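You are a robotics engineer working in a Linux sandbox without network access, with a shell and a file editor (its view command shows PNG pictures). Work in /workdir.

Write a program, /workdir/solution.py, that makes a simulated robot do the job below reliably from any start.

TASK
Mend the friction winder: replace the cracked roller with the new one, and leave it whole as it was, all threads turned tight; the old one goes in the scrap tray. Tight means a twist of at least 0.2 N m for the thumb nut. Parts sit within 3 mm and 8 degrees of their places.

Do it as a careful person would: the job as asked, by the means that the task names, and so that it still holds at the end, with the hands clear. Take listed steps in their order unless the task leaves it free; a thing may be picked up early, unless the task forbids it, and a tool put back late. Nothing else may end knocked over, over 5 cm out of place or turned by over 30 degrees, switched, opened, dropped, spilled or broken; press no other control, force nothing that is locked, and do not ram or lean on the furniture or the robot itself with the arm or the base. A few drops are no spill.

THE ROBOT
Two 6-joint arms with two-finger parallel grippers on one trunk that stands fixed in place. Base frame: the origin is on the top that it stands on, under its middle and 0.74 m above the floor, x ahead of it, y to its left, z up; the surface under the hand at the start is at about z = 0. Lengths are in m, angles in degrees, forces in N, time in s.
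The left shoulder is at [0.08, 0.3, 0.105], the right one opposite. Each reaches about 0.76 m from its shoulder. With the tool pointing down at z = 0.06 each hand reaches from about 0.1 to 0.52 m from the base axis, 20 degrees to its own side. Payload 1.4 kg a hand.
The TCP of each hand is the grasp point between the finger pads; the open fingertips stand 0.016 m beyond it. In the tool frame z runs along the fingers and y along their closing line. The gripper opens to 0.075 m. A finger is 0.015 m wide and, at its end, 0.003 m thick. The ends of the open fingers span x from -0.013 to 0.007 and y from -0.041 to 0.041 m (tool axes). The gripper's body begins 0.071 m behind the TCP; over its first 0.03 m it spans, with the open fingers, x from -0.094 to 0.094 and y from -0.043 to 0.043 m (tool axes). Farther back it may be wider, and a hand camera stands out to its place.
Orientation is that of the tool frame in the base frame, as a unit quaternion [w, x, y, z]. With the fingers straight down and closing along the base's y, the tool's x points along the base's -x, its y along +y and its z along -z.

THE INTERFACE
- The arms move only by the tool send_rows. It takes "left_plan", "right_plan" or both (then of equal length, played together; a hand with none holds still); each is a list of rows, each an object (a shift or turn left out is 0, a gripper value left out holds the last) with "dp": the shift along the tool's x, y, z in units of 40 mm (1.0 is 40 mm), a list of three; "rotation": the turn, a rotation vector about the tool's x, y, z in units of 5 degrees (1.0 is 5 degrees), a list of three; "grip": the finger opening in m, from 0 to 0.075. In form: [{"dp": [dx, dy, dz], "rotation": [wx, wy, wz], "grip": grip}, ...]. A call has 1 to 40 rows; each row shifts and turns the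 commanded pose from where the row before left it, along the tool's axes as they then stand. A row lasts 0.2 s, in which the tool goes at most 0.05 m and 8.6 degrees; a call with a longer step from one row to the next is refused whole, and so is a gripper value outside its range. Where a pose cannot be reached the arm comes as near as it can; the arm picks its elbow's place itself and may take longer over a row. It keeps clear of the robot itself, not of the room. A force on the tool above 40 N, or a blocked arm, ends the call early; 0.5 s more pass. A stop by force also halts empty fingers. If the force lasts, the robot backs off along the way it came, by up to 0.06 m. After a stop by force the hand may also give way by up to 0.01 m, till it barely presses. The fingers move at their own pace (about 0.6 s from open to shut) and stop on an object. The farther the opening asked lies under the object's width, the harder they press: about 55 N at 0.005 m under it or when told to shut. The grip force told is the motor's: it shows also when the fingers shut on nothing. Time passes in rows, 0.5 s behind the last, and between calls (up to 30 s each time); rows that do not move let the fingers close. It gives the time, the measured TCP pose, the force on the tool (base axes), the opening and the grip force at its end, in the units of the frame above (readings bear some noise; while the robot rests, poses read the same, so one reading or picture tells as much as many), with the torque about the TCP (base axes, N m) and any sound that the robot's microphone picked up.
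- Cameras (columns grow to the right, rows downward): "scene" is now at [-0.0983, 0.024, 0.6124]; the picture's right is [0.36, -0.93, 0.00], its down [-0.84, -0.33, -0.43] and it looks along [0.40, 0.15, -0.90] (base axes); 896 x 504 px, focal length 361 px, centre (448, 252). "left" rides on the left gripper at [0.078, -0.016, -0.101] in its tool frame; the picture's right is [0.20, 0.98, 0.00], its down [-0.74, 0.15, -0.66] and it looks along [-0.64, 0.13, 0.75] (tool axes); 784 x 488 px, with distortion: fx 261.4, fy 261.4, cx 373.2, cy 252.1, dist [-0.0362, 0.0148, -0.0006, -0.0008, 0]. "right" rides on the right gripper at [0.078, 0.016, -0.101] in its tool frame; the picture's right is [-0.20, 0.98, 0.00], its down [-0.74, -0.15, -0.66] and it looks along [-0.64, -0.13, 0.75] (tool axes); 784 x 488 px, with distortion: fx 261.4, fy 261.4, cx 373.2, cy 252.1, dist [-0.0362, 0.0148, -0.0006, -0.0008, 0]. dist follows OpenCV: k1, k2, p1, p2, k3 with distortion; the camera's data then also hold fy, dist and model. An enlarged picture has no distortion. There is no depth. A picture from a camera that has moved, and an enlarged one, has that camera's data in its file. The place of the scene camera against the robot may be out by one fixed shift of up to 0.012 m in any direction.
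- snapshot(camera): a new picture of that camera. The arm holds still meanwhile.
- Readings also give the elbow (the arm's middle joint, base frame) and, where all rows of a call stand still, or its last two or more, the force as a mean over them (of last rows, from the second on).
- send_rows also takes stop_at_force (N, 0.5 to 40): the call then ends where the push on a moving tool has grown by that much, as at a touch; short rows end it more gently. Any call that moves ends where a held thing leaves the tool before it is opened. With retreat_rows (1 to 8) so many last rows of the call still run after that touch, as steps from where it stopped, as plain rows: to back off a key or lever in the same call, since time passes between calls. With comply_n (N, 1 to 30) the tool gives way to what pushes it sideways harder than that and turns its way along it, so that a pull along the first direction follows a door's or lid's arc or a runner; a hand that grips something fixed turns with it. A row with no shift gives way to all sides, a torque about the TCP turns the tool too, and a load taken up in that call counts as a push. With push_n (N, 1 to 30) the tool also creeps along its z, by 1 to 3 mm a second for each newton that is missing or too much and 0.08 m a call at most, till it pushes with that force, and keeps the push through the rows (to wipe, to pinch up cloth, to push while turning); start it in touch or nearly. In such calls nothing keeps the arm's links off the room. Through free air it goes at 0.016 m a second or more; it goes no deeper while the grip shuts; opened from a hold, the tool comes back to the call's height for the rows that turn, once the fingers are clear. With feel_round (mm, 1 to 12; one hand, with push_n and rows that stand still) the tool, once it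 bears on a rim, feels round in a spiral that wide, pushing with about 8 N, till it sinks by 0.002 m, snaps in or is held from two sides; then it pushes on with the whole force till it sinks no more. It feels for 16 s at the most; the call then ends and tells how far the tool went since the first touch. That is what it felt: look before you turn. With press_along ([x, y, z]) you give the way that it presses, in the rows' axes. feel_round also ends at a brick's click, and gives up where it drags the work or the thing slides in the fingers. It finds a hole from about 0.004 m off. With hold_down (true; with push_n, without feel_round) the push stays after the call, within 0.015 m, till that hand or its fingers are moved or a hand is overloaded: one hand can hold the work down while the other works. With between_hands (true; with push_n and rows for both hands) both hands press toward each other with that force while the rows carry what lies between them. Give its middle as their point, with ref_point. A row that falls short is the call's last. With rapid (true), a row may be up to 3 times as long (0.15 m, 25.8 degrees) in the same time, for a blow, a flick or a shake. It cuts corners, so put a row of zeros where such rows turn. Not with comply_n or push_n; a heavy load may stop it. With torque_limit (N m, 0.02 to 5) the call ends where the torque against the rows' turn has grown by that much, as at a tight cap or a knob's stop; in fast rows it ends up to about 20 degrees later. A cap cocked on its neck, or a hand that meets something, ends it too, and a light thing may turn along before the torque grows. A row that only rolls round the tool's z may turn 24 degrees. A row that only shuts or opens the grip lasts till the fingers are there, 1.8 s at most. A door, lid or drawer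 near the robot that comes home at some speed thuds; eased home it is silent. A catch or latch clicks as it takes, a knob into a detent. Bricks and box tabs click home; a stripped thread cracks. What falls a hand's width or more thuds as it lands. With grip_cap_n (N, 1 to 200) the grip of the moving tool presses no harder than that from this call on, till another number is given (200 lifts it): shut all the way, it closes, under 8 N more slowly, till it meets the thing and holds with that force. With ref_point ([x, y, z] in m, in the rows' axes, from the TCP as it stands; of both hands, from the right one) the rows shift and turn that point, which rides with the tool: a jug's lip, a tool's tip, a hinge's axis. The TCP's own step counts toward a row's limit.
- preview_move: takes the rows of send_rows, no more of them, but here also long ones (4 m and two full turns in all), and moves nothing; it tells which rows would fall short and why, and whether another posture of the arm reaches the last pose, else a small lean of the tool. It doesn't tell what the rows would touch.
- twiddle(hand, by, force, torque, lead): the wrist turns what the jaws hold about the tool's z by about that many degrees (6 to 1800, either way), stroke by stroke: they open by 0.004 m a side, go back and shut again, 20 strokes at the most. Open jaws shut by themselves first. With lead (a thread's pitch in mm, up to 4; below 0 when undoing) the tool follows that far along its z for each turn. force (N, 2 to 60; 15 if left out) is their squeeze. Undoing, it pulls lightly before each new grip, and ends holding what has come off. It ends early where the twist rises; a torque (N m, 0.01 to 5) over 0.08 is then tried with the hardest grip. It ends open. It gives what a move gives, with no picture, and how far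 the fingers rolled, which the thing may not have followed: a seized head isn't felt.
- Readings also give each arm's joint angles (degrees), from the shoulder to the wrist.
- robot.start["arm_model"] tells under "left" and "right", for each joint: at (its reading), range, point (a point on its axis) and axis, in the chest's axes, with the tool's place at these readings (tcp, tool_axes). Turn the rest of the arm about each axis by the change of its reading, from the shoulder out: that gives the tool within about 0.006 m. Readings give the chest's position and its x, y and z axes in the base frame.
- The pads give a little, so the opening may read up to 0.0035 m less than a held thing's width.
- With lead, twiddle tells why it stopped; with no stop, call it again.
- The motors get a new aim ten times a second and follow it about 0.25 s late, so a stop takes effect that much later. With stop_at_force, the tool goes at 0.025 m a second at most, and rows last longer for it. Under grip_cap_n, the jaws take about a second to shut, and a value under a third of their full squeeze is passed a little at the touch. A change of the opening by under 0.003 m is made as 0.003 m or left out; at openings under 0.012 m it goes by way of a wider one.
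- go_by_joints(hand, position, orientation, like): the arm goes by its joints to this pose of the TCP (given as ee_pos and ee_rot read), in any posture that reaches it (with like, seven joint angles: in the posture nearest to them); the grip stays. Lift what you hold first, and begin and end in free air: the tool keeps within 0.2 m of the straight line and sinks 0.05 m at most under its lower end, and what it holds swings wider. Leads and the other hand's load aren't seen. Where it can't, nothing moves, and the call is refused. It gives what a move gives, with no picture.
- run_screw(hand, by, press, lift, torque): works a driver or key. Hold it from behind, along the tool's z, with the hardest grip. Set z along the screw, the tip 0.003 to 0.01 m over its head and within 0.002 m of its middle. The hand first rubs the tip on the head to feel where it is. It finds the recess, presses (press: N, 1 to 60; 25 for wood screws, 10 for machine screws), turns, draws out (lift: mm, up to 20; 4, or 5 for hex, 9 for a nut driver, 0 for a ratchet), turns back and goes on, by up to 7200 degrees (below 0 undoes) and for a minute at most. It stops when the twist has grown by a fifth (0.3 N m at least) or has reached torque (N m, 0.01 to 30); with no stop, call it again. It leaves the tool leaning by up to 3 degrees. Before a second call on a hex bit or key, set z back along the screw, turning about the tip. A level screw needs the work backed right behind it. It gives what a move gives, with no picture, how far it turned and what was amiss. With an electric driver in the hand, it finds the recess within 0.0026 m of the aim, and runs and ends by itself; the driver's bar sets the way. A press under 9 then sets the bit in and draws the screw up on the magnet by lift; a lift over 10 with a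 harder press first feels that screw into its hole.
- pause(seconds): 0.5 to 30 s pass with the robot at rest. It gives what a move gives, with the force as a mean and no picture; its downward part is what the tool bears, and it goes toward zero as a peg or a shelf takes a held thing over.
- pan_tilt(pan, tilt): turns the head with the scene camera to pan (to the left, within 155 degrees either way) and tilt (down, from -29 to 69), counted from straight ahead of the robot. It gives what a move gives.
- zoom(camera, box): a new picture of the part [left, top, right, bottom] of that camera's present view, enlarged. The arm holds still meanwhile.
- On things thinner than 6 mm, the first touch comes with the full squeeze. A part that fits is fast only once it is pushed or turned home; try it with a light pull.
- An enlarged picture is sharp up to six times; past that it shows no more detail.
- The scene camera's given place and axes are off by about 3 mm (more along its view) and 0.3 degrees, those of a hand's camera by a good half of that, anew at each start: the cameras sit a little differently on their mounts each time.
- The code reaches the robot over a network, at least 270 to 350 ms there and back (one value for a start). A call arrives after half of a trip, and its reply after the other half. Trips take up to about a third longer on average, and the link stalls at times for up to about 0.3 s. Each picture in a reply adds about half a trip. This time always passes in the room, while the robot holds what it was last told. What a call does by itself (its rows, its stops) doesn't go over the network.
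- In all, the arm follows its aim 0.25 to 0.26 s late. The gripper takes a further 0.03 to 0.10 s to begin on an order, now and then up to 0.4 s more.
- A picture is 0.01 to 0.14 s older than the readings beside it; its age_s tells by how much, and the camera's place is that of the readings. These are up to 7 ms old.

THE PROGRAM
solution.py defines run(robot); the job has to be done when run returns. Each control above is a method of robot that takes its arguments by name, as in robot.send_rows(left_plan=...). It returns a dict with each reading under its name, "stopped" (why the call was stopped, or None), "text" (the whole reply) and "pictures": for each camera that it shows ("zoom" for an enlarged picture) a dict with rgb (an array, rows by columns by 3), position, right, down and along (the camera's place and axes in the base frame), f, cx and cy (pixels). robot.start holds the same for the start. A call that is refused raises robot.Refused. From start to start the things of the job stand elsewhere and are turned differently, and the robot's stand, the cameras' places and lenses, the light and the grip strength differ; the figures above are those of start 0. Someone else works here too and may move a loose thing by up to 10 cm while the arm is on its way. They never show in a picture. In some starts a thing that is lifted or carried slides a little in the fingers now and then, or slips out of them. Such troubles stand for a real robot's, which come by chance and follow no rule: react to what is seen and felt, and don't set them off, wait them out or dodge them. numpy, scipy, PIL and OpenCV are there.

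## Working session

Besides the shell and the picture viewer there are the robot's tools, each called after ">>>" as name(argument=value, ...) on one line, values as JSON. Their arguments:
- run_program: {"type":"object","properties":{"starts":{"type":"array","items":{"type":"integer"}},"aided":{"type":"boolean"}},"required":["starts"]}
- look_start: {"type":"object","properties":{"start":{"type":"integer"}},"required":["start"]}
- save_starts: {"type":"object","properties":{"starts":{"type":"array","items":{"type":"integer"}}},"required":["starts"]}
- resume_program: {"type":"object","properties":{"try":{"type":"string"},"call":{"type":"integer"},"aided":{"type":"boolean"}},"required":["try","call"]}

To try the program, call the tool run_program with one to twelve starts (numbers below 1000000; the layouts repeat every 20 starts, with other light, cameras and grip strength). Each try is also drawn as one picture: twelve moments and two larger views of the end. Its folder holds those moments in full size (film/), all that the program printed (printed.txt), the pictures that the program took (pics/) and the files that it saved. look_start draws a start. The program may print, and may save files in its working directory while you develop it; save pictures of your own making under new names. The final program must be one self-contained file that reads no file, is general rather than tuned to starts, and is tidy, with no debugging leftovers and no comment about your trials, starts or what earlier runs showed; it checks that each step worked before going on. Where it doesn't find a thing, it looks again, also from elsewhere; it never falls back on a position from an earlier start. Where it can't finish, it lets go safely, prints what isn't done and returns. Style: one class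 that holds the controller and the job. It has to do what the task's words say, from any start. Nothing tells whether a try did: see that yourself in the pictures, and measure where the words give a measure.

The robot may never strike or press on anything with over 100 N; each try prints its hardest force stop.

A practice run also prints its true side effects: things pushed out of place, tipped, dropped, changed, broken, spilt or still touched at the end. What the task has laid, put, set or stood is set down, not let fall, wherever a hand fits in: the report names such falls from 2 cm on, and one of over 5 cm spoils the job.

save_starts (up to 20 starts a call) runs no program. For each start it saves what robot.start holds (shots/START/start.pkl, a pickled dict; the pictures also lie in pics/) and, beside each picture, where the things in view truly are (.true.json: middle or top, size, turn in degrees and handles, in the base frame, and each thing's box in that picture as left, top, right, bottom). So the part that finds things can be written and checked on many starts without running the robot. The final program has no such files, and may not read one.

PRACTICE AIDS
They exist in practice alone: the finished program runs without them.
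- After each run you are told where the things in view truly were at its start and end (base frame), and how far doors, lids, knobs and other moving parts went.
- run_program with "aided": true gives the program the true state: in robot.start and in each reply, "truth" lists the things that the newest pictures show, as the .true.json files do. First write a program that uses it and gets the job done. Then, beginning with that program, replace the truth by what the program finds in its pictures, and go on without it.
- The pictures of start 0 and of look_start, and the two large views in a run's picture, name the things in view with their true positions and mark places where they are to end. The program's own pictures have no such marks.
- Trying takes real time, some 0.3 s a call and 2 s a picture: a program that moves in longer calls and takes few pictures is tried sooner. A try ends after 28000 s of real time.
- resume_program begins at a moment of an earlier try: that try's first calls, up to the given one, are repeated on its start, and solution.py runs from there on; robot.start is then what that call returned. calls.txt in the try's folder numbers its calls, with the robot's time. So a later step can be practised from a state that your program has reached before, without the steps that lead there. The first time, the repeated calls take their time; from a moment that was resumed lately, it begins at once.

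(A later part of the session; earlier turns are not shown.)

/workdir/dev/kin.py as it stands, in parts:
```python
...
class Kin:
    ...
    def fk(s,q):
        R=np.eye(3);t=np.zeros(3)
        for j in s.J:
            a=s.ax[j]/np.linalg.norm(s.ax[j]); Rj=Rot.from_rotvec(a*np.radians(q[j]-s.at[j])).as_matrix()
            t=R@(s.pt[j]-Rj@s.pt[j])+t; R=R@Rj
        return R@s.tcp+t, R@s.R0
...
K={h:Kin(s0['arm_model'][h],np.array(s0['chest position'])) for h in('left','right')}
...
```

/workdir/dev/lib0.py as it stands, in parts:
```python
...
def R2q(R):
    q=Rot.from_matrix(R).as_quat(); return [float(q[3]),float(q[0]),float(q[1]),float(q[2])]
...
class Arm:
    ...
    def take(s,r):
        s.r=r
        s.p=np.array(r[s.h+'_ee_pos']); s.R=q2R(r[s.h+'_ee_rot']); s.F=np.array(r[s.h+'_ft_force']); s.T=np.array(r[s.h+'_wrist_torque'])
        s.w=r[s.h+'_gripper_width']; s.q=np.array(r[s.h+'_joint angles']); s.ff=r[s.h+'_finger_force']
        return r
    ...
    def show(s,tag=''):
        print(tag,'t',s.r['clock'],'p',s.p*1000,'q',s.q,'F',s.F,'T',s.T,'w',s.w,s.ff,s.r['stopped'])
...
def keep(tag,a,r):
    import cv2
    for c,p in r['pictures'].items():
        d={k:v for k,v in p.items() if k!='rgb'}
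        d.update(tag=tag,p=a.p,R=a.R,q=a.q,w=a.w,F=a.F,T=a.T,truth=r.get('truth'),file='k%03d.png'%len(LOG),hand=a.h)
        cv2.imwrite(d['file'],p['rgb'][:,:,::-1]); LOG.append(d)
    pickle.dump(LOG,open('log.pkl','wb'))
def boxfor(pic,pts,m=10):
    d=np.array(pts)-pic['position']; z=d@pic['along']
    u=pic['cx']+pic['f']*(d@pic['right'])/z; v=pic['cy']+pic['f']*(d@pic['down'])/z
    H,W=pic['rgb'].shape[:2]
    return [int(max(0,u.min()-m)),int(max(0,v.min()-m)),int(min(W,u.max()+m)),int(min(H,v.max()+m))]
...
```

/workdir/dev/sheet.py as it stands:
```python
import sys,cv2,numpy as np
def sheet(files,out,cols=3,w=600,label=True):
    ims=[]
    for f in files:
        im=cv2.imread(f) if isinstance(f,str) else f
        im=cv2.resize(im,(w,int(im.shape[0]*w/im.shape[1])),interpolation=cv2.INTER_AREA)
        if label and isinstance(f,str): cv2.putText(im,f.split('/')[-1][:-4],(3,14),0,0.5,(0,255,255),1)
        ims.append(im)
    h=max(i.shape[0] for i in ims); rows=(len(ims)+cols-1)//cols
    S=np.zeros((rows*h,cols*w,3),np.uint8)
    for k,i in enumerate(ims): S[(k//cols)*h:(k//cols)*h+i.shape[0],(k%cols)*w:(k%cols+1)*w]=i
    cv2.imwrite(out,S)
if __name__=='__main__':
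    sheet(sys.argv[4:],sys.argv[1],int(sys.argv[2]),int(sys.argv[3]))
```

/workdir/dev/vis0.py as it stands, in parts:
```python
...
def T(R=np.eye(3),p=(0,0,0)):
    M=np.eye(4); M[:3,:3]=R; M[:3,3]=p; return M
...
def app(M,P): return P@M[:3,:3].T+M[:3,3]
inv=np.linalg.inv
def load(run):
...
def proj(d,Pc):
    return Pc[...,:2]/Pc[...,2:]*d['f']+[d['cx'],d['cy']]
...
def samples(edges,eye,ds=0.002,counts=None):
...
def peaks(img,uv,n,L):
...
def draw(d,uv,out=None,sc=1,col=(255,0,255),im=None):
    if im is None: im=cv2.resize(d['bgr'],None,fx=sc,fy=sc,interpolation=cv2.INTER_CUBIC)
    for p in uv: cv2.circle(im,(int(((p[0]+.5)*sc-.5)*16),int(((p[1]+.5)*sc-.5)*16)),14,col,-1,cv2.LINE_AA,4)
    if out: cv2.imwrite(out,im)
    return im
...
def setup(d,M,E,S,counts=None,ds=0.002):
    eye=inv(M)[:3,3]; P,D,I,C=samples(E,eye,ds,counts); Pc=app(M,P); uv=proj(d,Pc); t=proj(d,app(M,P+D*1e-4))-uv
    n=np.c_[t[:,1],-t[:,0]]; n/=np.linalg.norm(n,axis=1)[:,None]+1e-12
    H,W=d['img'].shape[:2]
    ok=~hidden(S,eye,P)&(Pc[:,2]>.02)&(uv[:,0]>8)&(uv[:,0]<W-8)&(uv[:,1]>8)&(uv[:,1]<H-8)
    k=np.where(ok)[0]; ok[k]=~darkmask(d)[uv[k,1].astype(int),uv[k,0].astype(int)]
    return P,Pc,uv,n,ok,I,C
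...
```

View /workdir/pics/s.png

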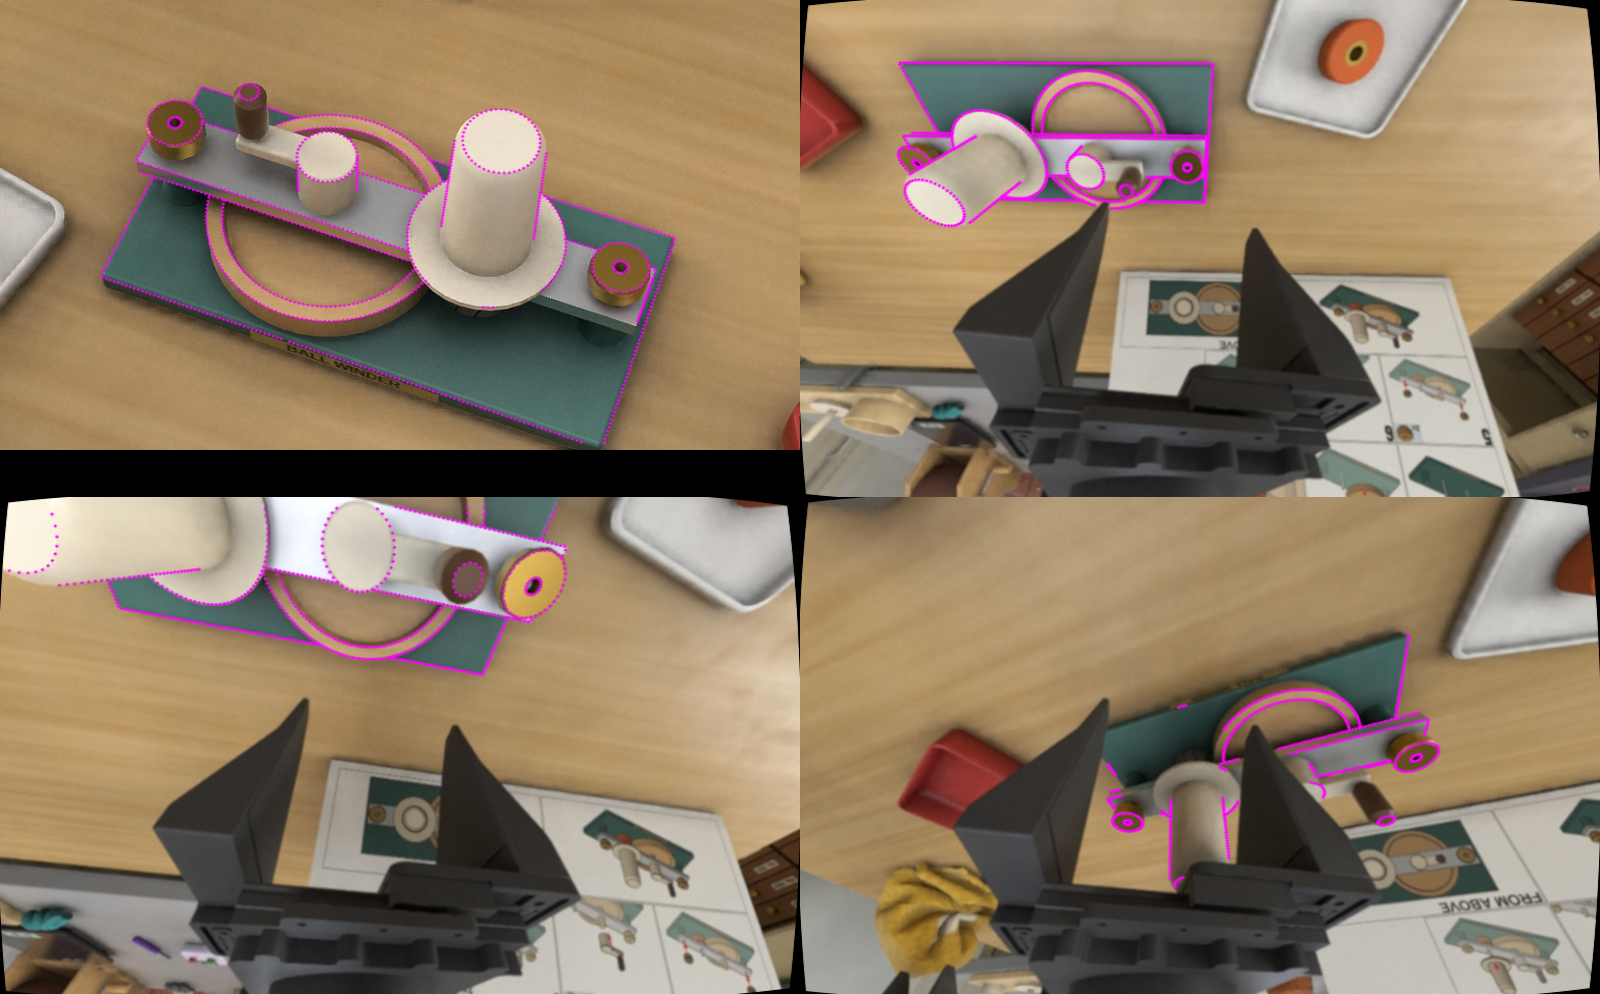

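```bash
cd /workdir/dev; cat > t3.py <<'EOF'
from vis0 import *
from kin import K
from scipy.optimize import least_squares
k=K['left']; out=pickle.load(open('kin5.pkl','rb'))[1:]
def fkT(q):
    p,R=k.fk(q); U,_,V=np.linalg.svd(R); return T(U@V,p)
def X(x): return T(Rot.from_rotvec(np.radians(x[3:])).as_matrix(),x[:3]/1000)
def res(x,mode):
    r=[]
    for q,rd,tr,sc in out:
        q2=q.copy(); q2[k.J]+=x[:6]
        if mode>=2: q2[k.J]+=x[18:24]*(q[k.J]-np.array([30,5,90,80,90,0]))/57
        M=X(x[12:18]*(mode>=1))@fkT(q2)@inv(fkT(q))@rd@X(x[6:12])
        r.append(np.r_[(M[:3,3]-tr[:3,3])*1000,np.degrees(Rot.from_matrix(M[:3,:3]@tr[:3,:3].T).as_rotvec())*3])
    return np.array(r)
for mode in (0,1,2):
    s=least_squares(lambda x:np.r_[res(x,mode).ravel(),x*.05],np.zeros(24)); r=res(s.x,mode)
    print(mode,'off',s.x[:6],'cam',s.x[6:12],'base',s.x[12:18],'gain',s.x[18:]); print(r.std(0)/[1,1,1,3,3,3])
print(r/[1,1,1,3,3,3])
print([np.round((fkT(q)[:3,3]-rd[:3,3])*1000,1) for q,rd,_,_ in out[:8]])
EOF
time python3 t3.py
```

```text
0 off [-0.87  0.56  0.25  0.03 -1.88  1.97] cam [ 0.37  4.66 -2.61 -0.08 -0.12  4.61] base [0. 0. 0. 0. 0. 0.] gain [0. 0. 0. 0. 0. 0.]
[0.91 0.79 0.77 0.24 0.2  0.17]
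1 off [-1.64  0.56 -0.13  1.   -2.5  -2.8 ] cam [ 0.17  1.2  -3.46 -0.05 -0.23 -0.19] base [ 0.9   1.59 -7.51  0.31 -0.81 -0.77] gain [0. 0. 0. 0. 0. 0.]
[0.43 0.36 0.44 0.08 0.17 0.16]
2 off [-1.54  0.75 -0.55  1.34 -2.41 -3.54] cam [-0.08  0.57 -1.32 -0.02 -0.25 -0.95] base [ 0.85  1.55 -6.51  0.21 -0.88 -0.7 ] gain [-0.3   0.01 -0.12 -0.66 -1.28 -0.05]
[0.41 0.37 0.38 0.09 0.14 0.12]
[[-0.08 -0.61  0.34  0.13  0.22 -0.04]
 [ 0.3  -0.16  1.    0.15  0.28 -0.04]
 [ 0.15 -0.1   0.53  0.07 -0.02 -0.06]
 [ 0.06 -0.   -0.02  0.06  0.05  0.16]
 [ 0.13 -0.2  -0.18 -0.03 -0.03 -0.02]
 [ 0.12 -0.5   0.32  0.05  0.27 -0.2 ]
 [-0.52  0.12  0.39 -0.04  0.14 -0.15]
 [ 0.91  0.83  0.67 -0.15  0.19  0.14]
 [ 0.19 -0.12  0.02 -0.1   0.04 -0.06]
 [-0.08 -0.18 -0.37 -0.12 -0.14  0.02]
 [-0.23  0.32 -0.56 -0.06 -0.08  0.  ]
 [ 0.91  0.63  0.22 -0.12 -0.15  0.11]
 [-0.32 -0.01 -0.15  0.02 -0.06 -0.07]
 [ 0.41  0.46 -0.12 -0.08  0.01  0.06]
 [-0.05 -0.15 -0.49 -0.14 -0.08 -0.07]
 [ 0.54  0.41 -0.44 -0.05 -0.07  0.04]
 [-0.02  0.51 -0.29 -0.06 -0.01  0.03]
 [ 0.07 -0.13  0.1  -0.03 -0.03 -0.08]
 [-0.49 -0.04  0.14  0.09  0.01 -0.1 ]
 [-0.31 -0.76 -0.32 -0.01 -0.16 -0.08]
 [-0.85  0.12 -0.45 -0.05 -0.23 -0.07]
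 [-0.25  0.03 -0.1   0.04 -0.14 -0.18]
 [ 0.07 -0.37 -0.2   0.11  0.1   0.1 ]
 [-0.22 -0.2   0.2   0.16 -0.05  0.29]
 [-0.44  0.08 -0.24 -0.1  -0.21  0.22]]
[array([0.2, 0.2, 0.1]), array([-0.1, -0.3, -0.3]), array([ 0.2, -0.1,  0.1]), array([-0.2, -0.4,  0.1]), array([-0.2, -0.1, -0.1]), array([-0.3,  0.1, -0.2]), array([-0.2,  0.2, -0. ]), array([-0.2,  0.2, -0. ])]
real	0m3.386s
user	0m3.515s
sys	0m0.052s
```

```bash
cd /workdir; cat > dev/e3.py <<'EOF'
def run(robot):
    a=Arm(robot,'left'); pickle.dump({k:v for k,v in robot.start.items() if k!='pictures'},open('start.pkl','wb'))
    keep('f',a,robot.zoom(camera='left',box=[130,170,600,460]))
    robot.pan_tilt(pan=10,tilt=45)
    cam=robot.snapshot(camera='scene')['pictures']['scene']
    P=np.array([0.30,-0.02,0.33]); v=P-cam['position']; v/=np.linalg.norm(v)
    z=np.array([.5,-1,0]); z-=v*(z@v); z/=np.linalg.norm(z)
    for name,R in (('side',np.c_[np.cross(v,z),v,z]),('side2',np.c_[np.cross(-v,z),-v,z]),('front',np.c_[-v,np.cross(z,-v),z])):
        try: a.take(robot.go_by_joints(hand='left',position=P.tolist(),orientation=R2q(R)))
        except robot.Refused as e: print(name,e); continue
        a.show(name)
        keep(name,a,robot.zoom(camera='scene',box=boxfor(cam,[a.p+a.R@[x,y,z] for x in(-.07,.03) for y in(-.045,.045) for z in(-.08,.02)],0)))
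EOF
cat dev/lib0.py dev/e3.py > solution.py
```

```text
(no output)
```

>>> run_program(starts=[0])

```text
start 0: the program ran to its end; ended at 4 s after 6 calls; force stops 0; side effects: none; picture: runs/006_start0/film.png
truly, at the start (base frame, m): drive wheel middle [0.27, 0.17, 0.04], turned -90.0 degrees; new roller middle [0.205, 0.355, 0.015], turned -102.0 degrees; bridge bar middle [0.27, 0.14, 0.044], turned -90.0 degrees; thumb nut middle [0.27, 0.242, 0.056], turned -90.0 degrees; thumb nut middle [0.27, 0.038, 0.056], turned -90.0 degrees; winder crank middle [0.27, 0.184, 0.077], turned -90.0 degrees; yarn cone middle [0.27, 0.096, 0.086], turned -90.0 degrees; winder scrap top [0.236, -0.122, 0.004], turned -67.0 degrees; yellow t-shirt middle [0.428, -0.386, 0.032], its own corners (two of the hem, then the upper outer ends) [[0.349, -0.39, 0.001], [0.421, -0.382, 0.001], [0.477, -0.484, 0.001], [0.373, -0.309, 0.001]], the middle of its top edge [0.512, -0.408, 0.005], 20% lying open; leaflet middle [0.53, 0.368, 0.133], turned -90.0 degrees; winder base middle [0.27, 0.14, 0.032], turned -90.0 degrees; spares tray middle [0.205, 0.355, 0.006], turned -102.0 degrees; scrap tray middle [0.236, -0.122, 0.014], turned -67.0 degrees
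truly, at the end (base frame, m): drive wheel middle [0.27, 0.17, 0.04], turned -90.0 degrees; new roller middle [0.205, 0.355, 0.015], turned -102.0 degrees; bridge bar middle [0.27, 0.14, 0.044], turned -90.0 degrees; thumb nut middle [0.27, 0.242, 0.056], turned -90.0 degrees; thumb nut middle [0.27, 0.038, 0.056], turned -90.0 degrees; winder crank middle [0.27, 0.184, 0.077], turned -90.0 degrees; yarn cone middle [0.27, 0.096, 0.086], turned -90.0 degrees; winder scrap top [0.236, -0.122, 0.004], turned -67.0 degrees; yellow t-shirt middle [0.428, -0.386, 0.032], its own corners (two of the hem, then the upper outer ends) [[0.349, -0.39, 0.001], [0.421, -0.382, 0.001], [0.477, -0.484, 0.001], [0.373, -0.309, 0.001]], the middle of its top edge [0.512, -0.408, 0.005], 20% lying open; leaflet middle [0.53, 0.368, 0.133], turned -90.0 degrees; winder base middle [0.27, 0.14, 0.032], turned -90.0 degrees; spares tray middle [0.205, 0.355, 0.006], turned -102.0 degrees; scrap tray middle [0.236, -0.122, 0.014], turned -67.0 degrees; yarn guide middle [0.787, 0.292, 0.224], slid to -0.0 (shut 0.0, open 0.012)
truly, parts that move: yarn guide slides from 0 (shut) to 12 (open) mm: -0 at the start, -0 to -0 on the way, -0 at the end
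side it found no way there; nothing moved
side2 it found no way there; nothing moved
front it found no way there; nothing moved
```

```bash
cd /workdir/dev; cat > t4.py <<'EOF'
from vis0 import *
from sheet import sheet
import glob
L=load(sorted(glob.glob('/workdir/runs/*'))[-1]); ims=[]
for d in L:
    M=inv(d['cam'])@d['tool']; im=np.clip(255*(d['bgr']/255.)**.6,0,255).astype(np.uint8)
    if d['tag']!='f':
      for y in ((-.0375,.0375) if d['tag']!='front' else (0,)):
        P=np.array([[x,y,z] for x in np.arange(-.05,.021,.01) for z in np.arange(-.07,.021,.01)]) if d['tag']!='front' else np.array([[0,x,z] for x in np.arange(-.05,.051,.01) for z in np.arange(-.07,.021,.01)])
        draw(d,proj(d,app(M,P)),im=im,col=(255,0,255) if y>0 else (0,255,0))
        draw(d,proj(d,app(M,np.array([[0,y,0]]))),im=im,col=(0,0,255))
    ims.append(im)
sheet(ims,'/workdir/pics/s.png',2,896)
EOF
python3 t4.py
```

```text
(no output)
```

View /workdir/pics/s.png

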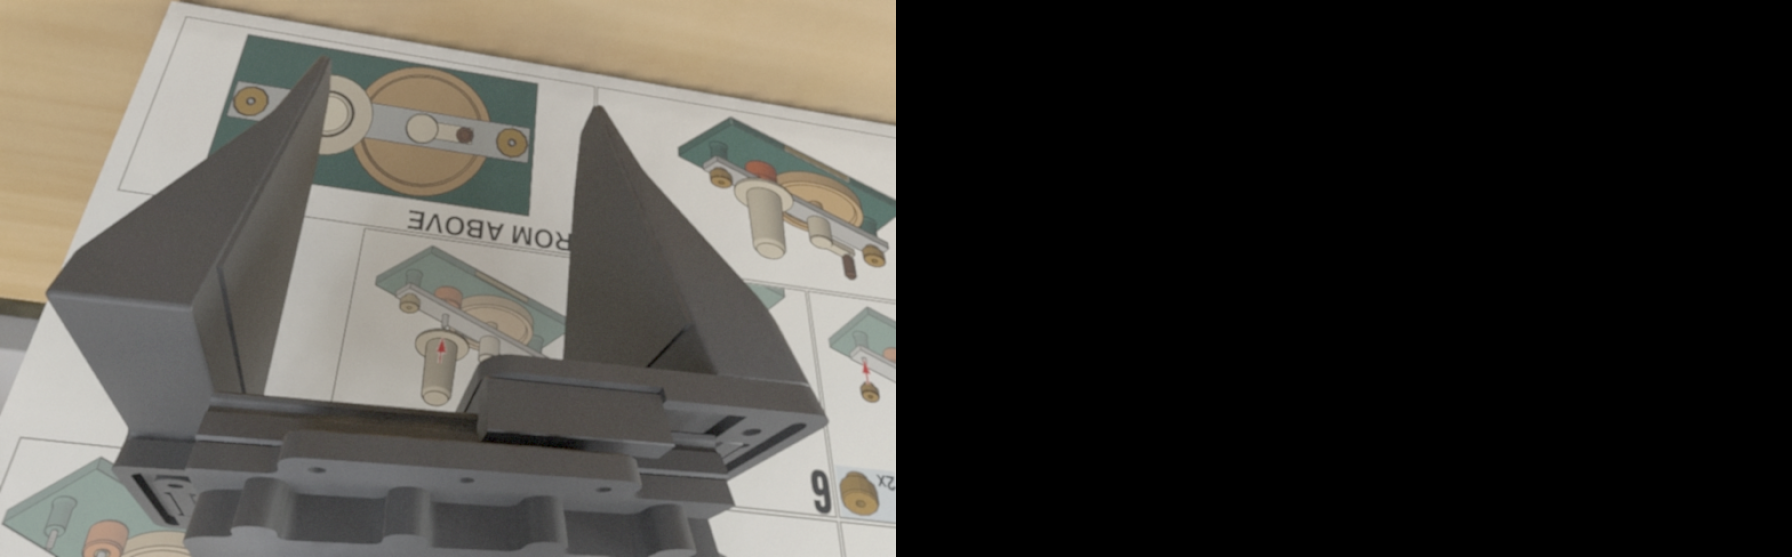

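```bash
cd /workdir/dev; cat > t5.py <<'EOF'
from kin import *
k=K['left']; cam=np.array([-.07,.01,.64])
for ax,sg in((1,1),(1,-1),(0,-1),(0,1)):
    def f(x):
        q=np.zeros(7); q[k.J]=x; p,R=k.fk(q); v=p-cam; v/=np.linalg.norm(v)
        return np.r_[(R[:,ax]*sg-v)*100,(p-[.28,0,.3])*30,(x[3])*.005,x[5]*.005]
    best=min((least_squares(f,np.array([40,0,90,0,j5,j6]),bounds=(k.rng[k.J,0]+8,k.rng[k.J,1]-8)) for j5 in(50,130) for j6 in(-80,0,80)),key=lambda r:r.cost)
    q=np.zeros(7); q[k.J]=best.x; p,R=k.fk(q); print((f'{ax}{sg}',np.round(q).tolist(),np.round(p,3).tolist(),np.round(Rot.from_matrix(R).as_quat()[[3,0,1,2]],3).tolist()),',#',best.cost)
EOF
python3 t5.py | tee /tmp/poses.txt; cd ..; cat > dev/e3.py <<EOF
def run(robot):
    a=Arm(robot,'left'); pickle.dump({k:v for k,v in robot.start.items() if k!='pictures'},open('start.pkl','wb'))
    robot.pan_tilt(pan=0,tilt=40)
    cam=robot.snapshot(camera='scene')['pictures']['scene']
    for name,q,P,Q in [$(cat /tmp/poses.txt)
    ][:3]:
        try: a.take(robot.go_by_joints(hand='left',position=P,orientation=Q,like=q))
        except robot.Refused as e: print(name,e); continue
        a.show(name)
        keep('front' if name[0]=='0' else name,a,robot.zoom(camera='scene',box=boxfor(cam,[a.p+a.R@[x,y,z] for x in(-.07,.03) for y in(-.045,.045) for z in(-.08,.02)],0)))
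EOF
cat dev/lib0.py dev/e3.py > solution.py
```

```text
('11', [28.0, -5.0, 0.0, 105.0, 14.0, 20.0, 22.0], [0.28, -0.0, 0.3], [0.201, 0.348, 0.67, -0.624]) ,# 0.008512103542058799
('1-1', [133.0, -80.0, 0.0, 144.0, 41.0, 154.0, -110.0], [0.137, 0.138, 0.294], [0.584, 0.744, -0.084, 0.312]) ,# 17.8674140523928
('0-1', [26.0, 7.0, 0.0, 94.0, 53.0, 18.0, 74.0], [0.28, 0.0, 0.3], [-0.32, -0.197, 0.775, -0.508]) ,# 0.104053239578109
('01', [35.0, -26.0, 0.0, 135.0, -22.0, 36.0, -43.0], [0.28, 0.0, 0.3], [0.667, 0.644, 0.263, -0.269]) ,# 0.029268561181136517
```

>>> run_program(starts=[0], aided=true)

```text
start 0: the program ran to its end; ended at 7 s after 7 calls; force stops 0; side effects: none; picture: runs/007_start0/film.png
truly, at the start (base frame, m): drive wheel middle [0.27, 0.17, 0.04], turned -90.0 degrees; new roller middle [0.205, 0.355, 0.015], turned -102.0 degrees; bridge bar middle [0.27, 0.14, 0.044], turned -90.0 degrees; thumb nut middle [0.27, 0.242, 0.056], turned -90.0 degrees; thumb nut middle [0.27, 0.038, 0.056], turned -90.0 degrees; winder crank middle [0.27, 0.184, 0.077], turned -90.0 degrees; yarn cone middle [0.27, 0.096, 0.086], turned -90.0 degrees; winder scrap top [0.236, -0.122, 0.004], turned -67.0 degrees; yellow t-shirt middle [0.428, -0.386, 0.032], its own corners (two of the hem, then the upper outer ends) [[0.349, -0.39, 0.001], [0.421, -0.382, 0.001], [0.477, -0.484, 0.001], [0.373, -0.309, 0.001]], the middle of its top edge [0.512, -0.408, 0.005], 20% lying open; leaflet middle [0.53, 0.368, 0.133], turned -90.0 degrees; winder base middle [0.27, 0.14, 0.032], turned -90.0 degrees; spares tray middle [0.205, 0.355, 0.006], turned -102.0 degrees; scrap tray middle [0.236, -0.122, 0.014], turned -67.0 degrees
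truly, at the end (base frame, m): drive wheel middle [0.27, 0.17, 0.04], turned -90.0 degrees; new roller middle [0.205, 0.355, 0.015], turned -102.0 degrees; bridge bar middle [0.27, 0.14, 0.044], turned -90.0 degrees; thumb nut middle [0.27, 0.242, 0.056], turned -90.0 degrees; thumb nut middle [0.27, 0.038, 0.056], turned -90.0 degrees; winder crank middle [0.27, 0.184, 0.077], turned -90.0 degrees; yarn cone middle [0.27, 0.096, 0.086], turned -90.0 degrees; winder scrap top [0.236, -0.122, 0.004], turned -67.0 degrees; yellow t-shirt middle [0.428, -0.386, 0.032], its own corners (two of the hem, then the upper outer ends) [[0.349, -0.39, 0.001], [0.421, -0.382, 0.001], [0.477, -0.484, 0.001], [0.373, -0.309, 0.001]], the middle of its top edge [0.512, -0.408, 0.005], 20% lying open; scrap tray middle [0.236, -0.122, 0.014], turned -67.0 degrees; winder base middle [0.27, 0.14, 0.032], turned -90.0 degrees
11 t 3.5 p [281.1  -0.3 302.7] q [ 27.9  -5.7   0.  105.3  13.7  20.3  22. ] F [ 3.6 -0.6  2.6] T [ 0.    0.04 -0.07] w 0.0751 0.0 None
1-1 it found no way there; nothing moved
0-1 t 5.9 p [278.9   0.2 299.2] q [26.4  6.4  0.  94.  52.8 18.5 74.1] F [5.2 0.5 1.2] T [0.12 0.   0.03] w 0.0751 0.1 None
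```

```bash
cd /workdir/dev; python3 t4.py
```

```text
(no output)
```

View /workdir/pics/s.png

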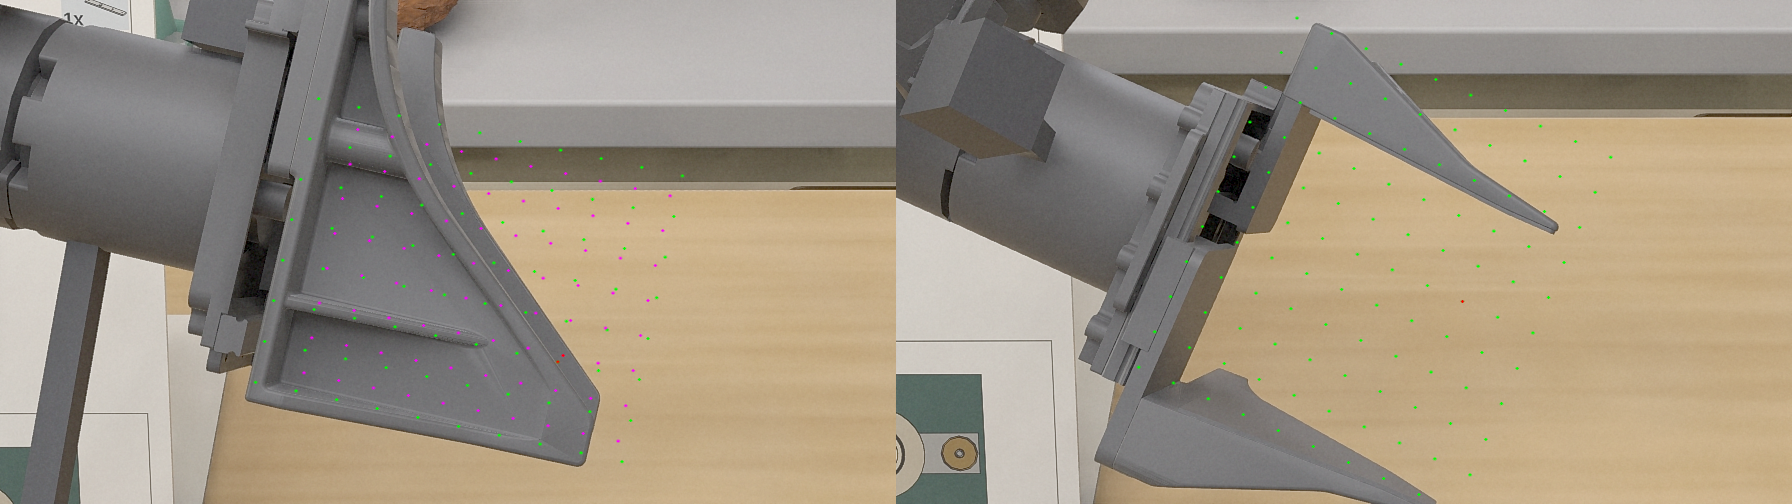

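```bash
cd /workdir/dev; cat > t6.py <<'EOF'
from vis0 import *
from sheet import sheet
from scipy.optimize import least_squares
L=load('/workdir/runs/005_start0')[29:]+load('/workdir/runs/006_start0')
F=dict(bx=-8,by=0,cx=-45,cy=1.,cz=-25,t0=2.5,t1=6.5,z1=-8,t2=19,z2=-48,dx=0,dy=0,dz=0,ay=0)
def fing(F,w):
    g=type('g',(),{k:v/1000 for k,v in F.items()}); E=[]; o=np.array([g.dx,g.dy,g.dz])
    for s in(1,-1):
        p=lambda x,t,z:o+[x,s*(w/2+t),z]
        def seg(a,b,m=.12): return ('seg',a+(b-a)*m,b+(a-b)*m)
        E+=[seg(p(.007,g.ay,.016),p(g.bx,g.by,.016)),seg(p(g.bx,g.by,.016),p(g.cx,g.cy,g.cz),.06),seg(p(.007,g.t0,.016),p(.007,g.t1,g.z1)),seg(p(.007,g.t1,g.z1),p(.007,g.t2,g.z2),.06),seg(p(.007,g.ay,.016),p(.007,g.t0,.016),.3)]
    return E
free=['bx','cx','cy','t0','t1','z1','t2','dx','dy','dz']
for sg in(6,5,4,3,2,2,1.5,1,1,1):
    A=np.eye(len(free))*.5;b=np.zeros(len(free)); ims=[]
    for d in L:
        d['mask']=np.zeros(d['img'].shape[:2],bool); M=inv(d['cam'])@d['tool']; w=d['w']
        P,Pc,uv,n,ok,I,C=setup(d,M,fing(F,w),[],ds=.0007)
        if w<.03: ok&=~np.isin(I,[0,1,5,6])
        ok&=I!=5
        pos,st=peaks(d['img'],uv[ok],n[ok],int(3*sg+1)); st=st*(st>15)
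        ww=np.minimum(st,40)/40*np.exp(-.5*(pos/sg)**2); sw=ww.sum(1); r=(ww*pos).sum(1)/(sw+1e-9); wt=sw/(sw+.3); G=[]
        for f in free:
            F2=dict(F);F2[f]+=.01; G.append(((proj(d,app(M,samples(fing(F2,w),inv(M)[:3,3],counts=C)[0]))-uv)*n).sum(1)[ok]/.01)
        G=np.array(G).T; A+=G.T@(G*wt[:,None]); b+=G.T@(wt*r); ims.append(draw(d,uv[ok]))
    for f,x in zip(free,np.linalg.solve(A,b)): F[f]=round(float(F[f]+x),2)
print(F, inv(L[1]['tool'])@L[1]['cam'])
sheet([ims[k] for k in(1,3,5,6)],'/workdir/pics/s.png',2,784)
EOF
python3 t6.py
```

```text
{'bx': -5.43, 'by': 0, 'cx': -41.56, 'cy': 1.62, 'cz': -25, 't0': 2.97, 't1': 7.78, 'z1': -10.94, 't2': 23.39, 'z2': -48, 'dx': -1.42, 'dy': -1.04, 'dz': -0.29, 'ay': 0} [[ 0.2  -0.74 -0.64  0.08]
 [ 0.98  0.15  0.13 -0.02]
 [ 0.   -0.66  0.75 -0.1 ]
 [ 0.    0.    0.    1.  ]]
```

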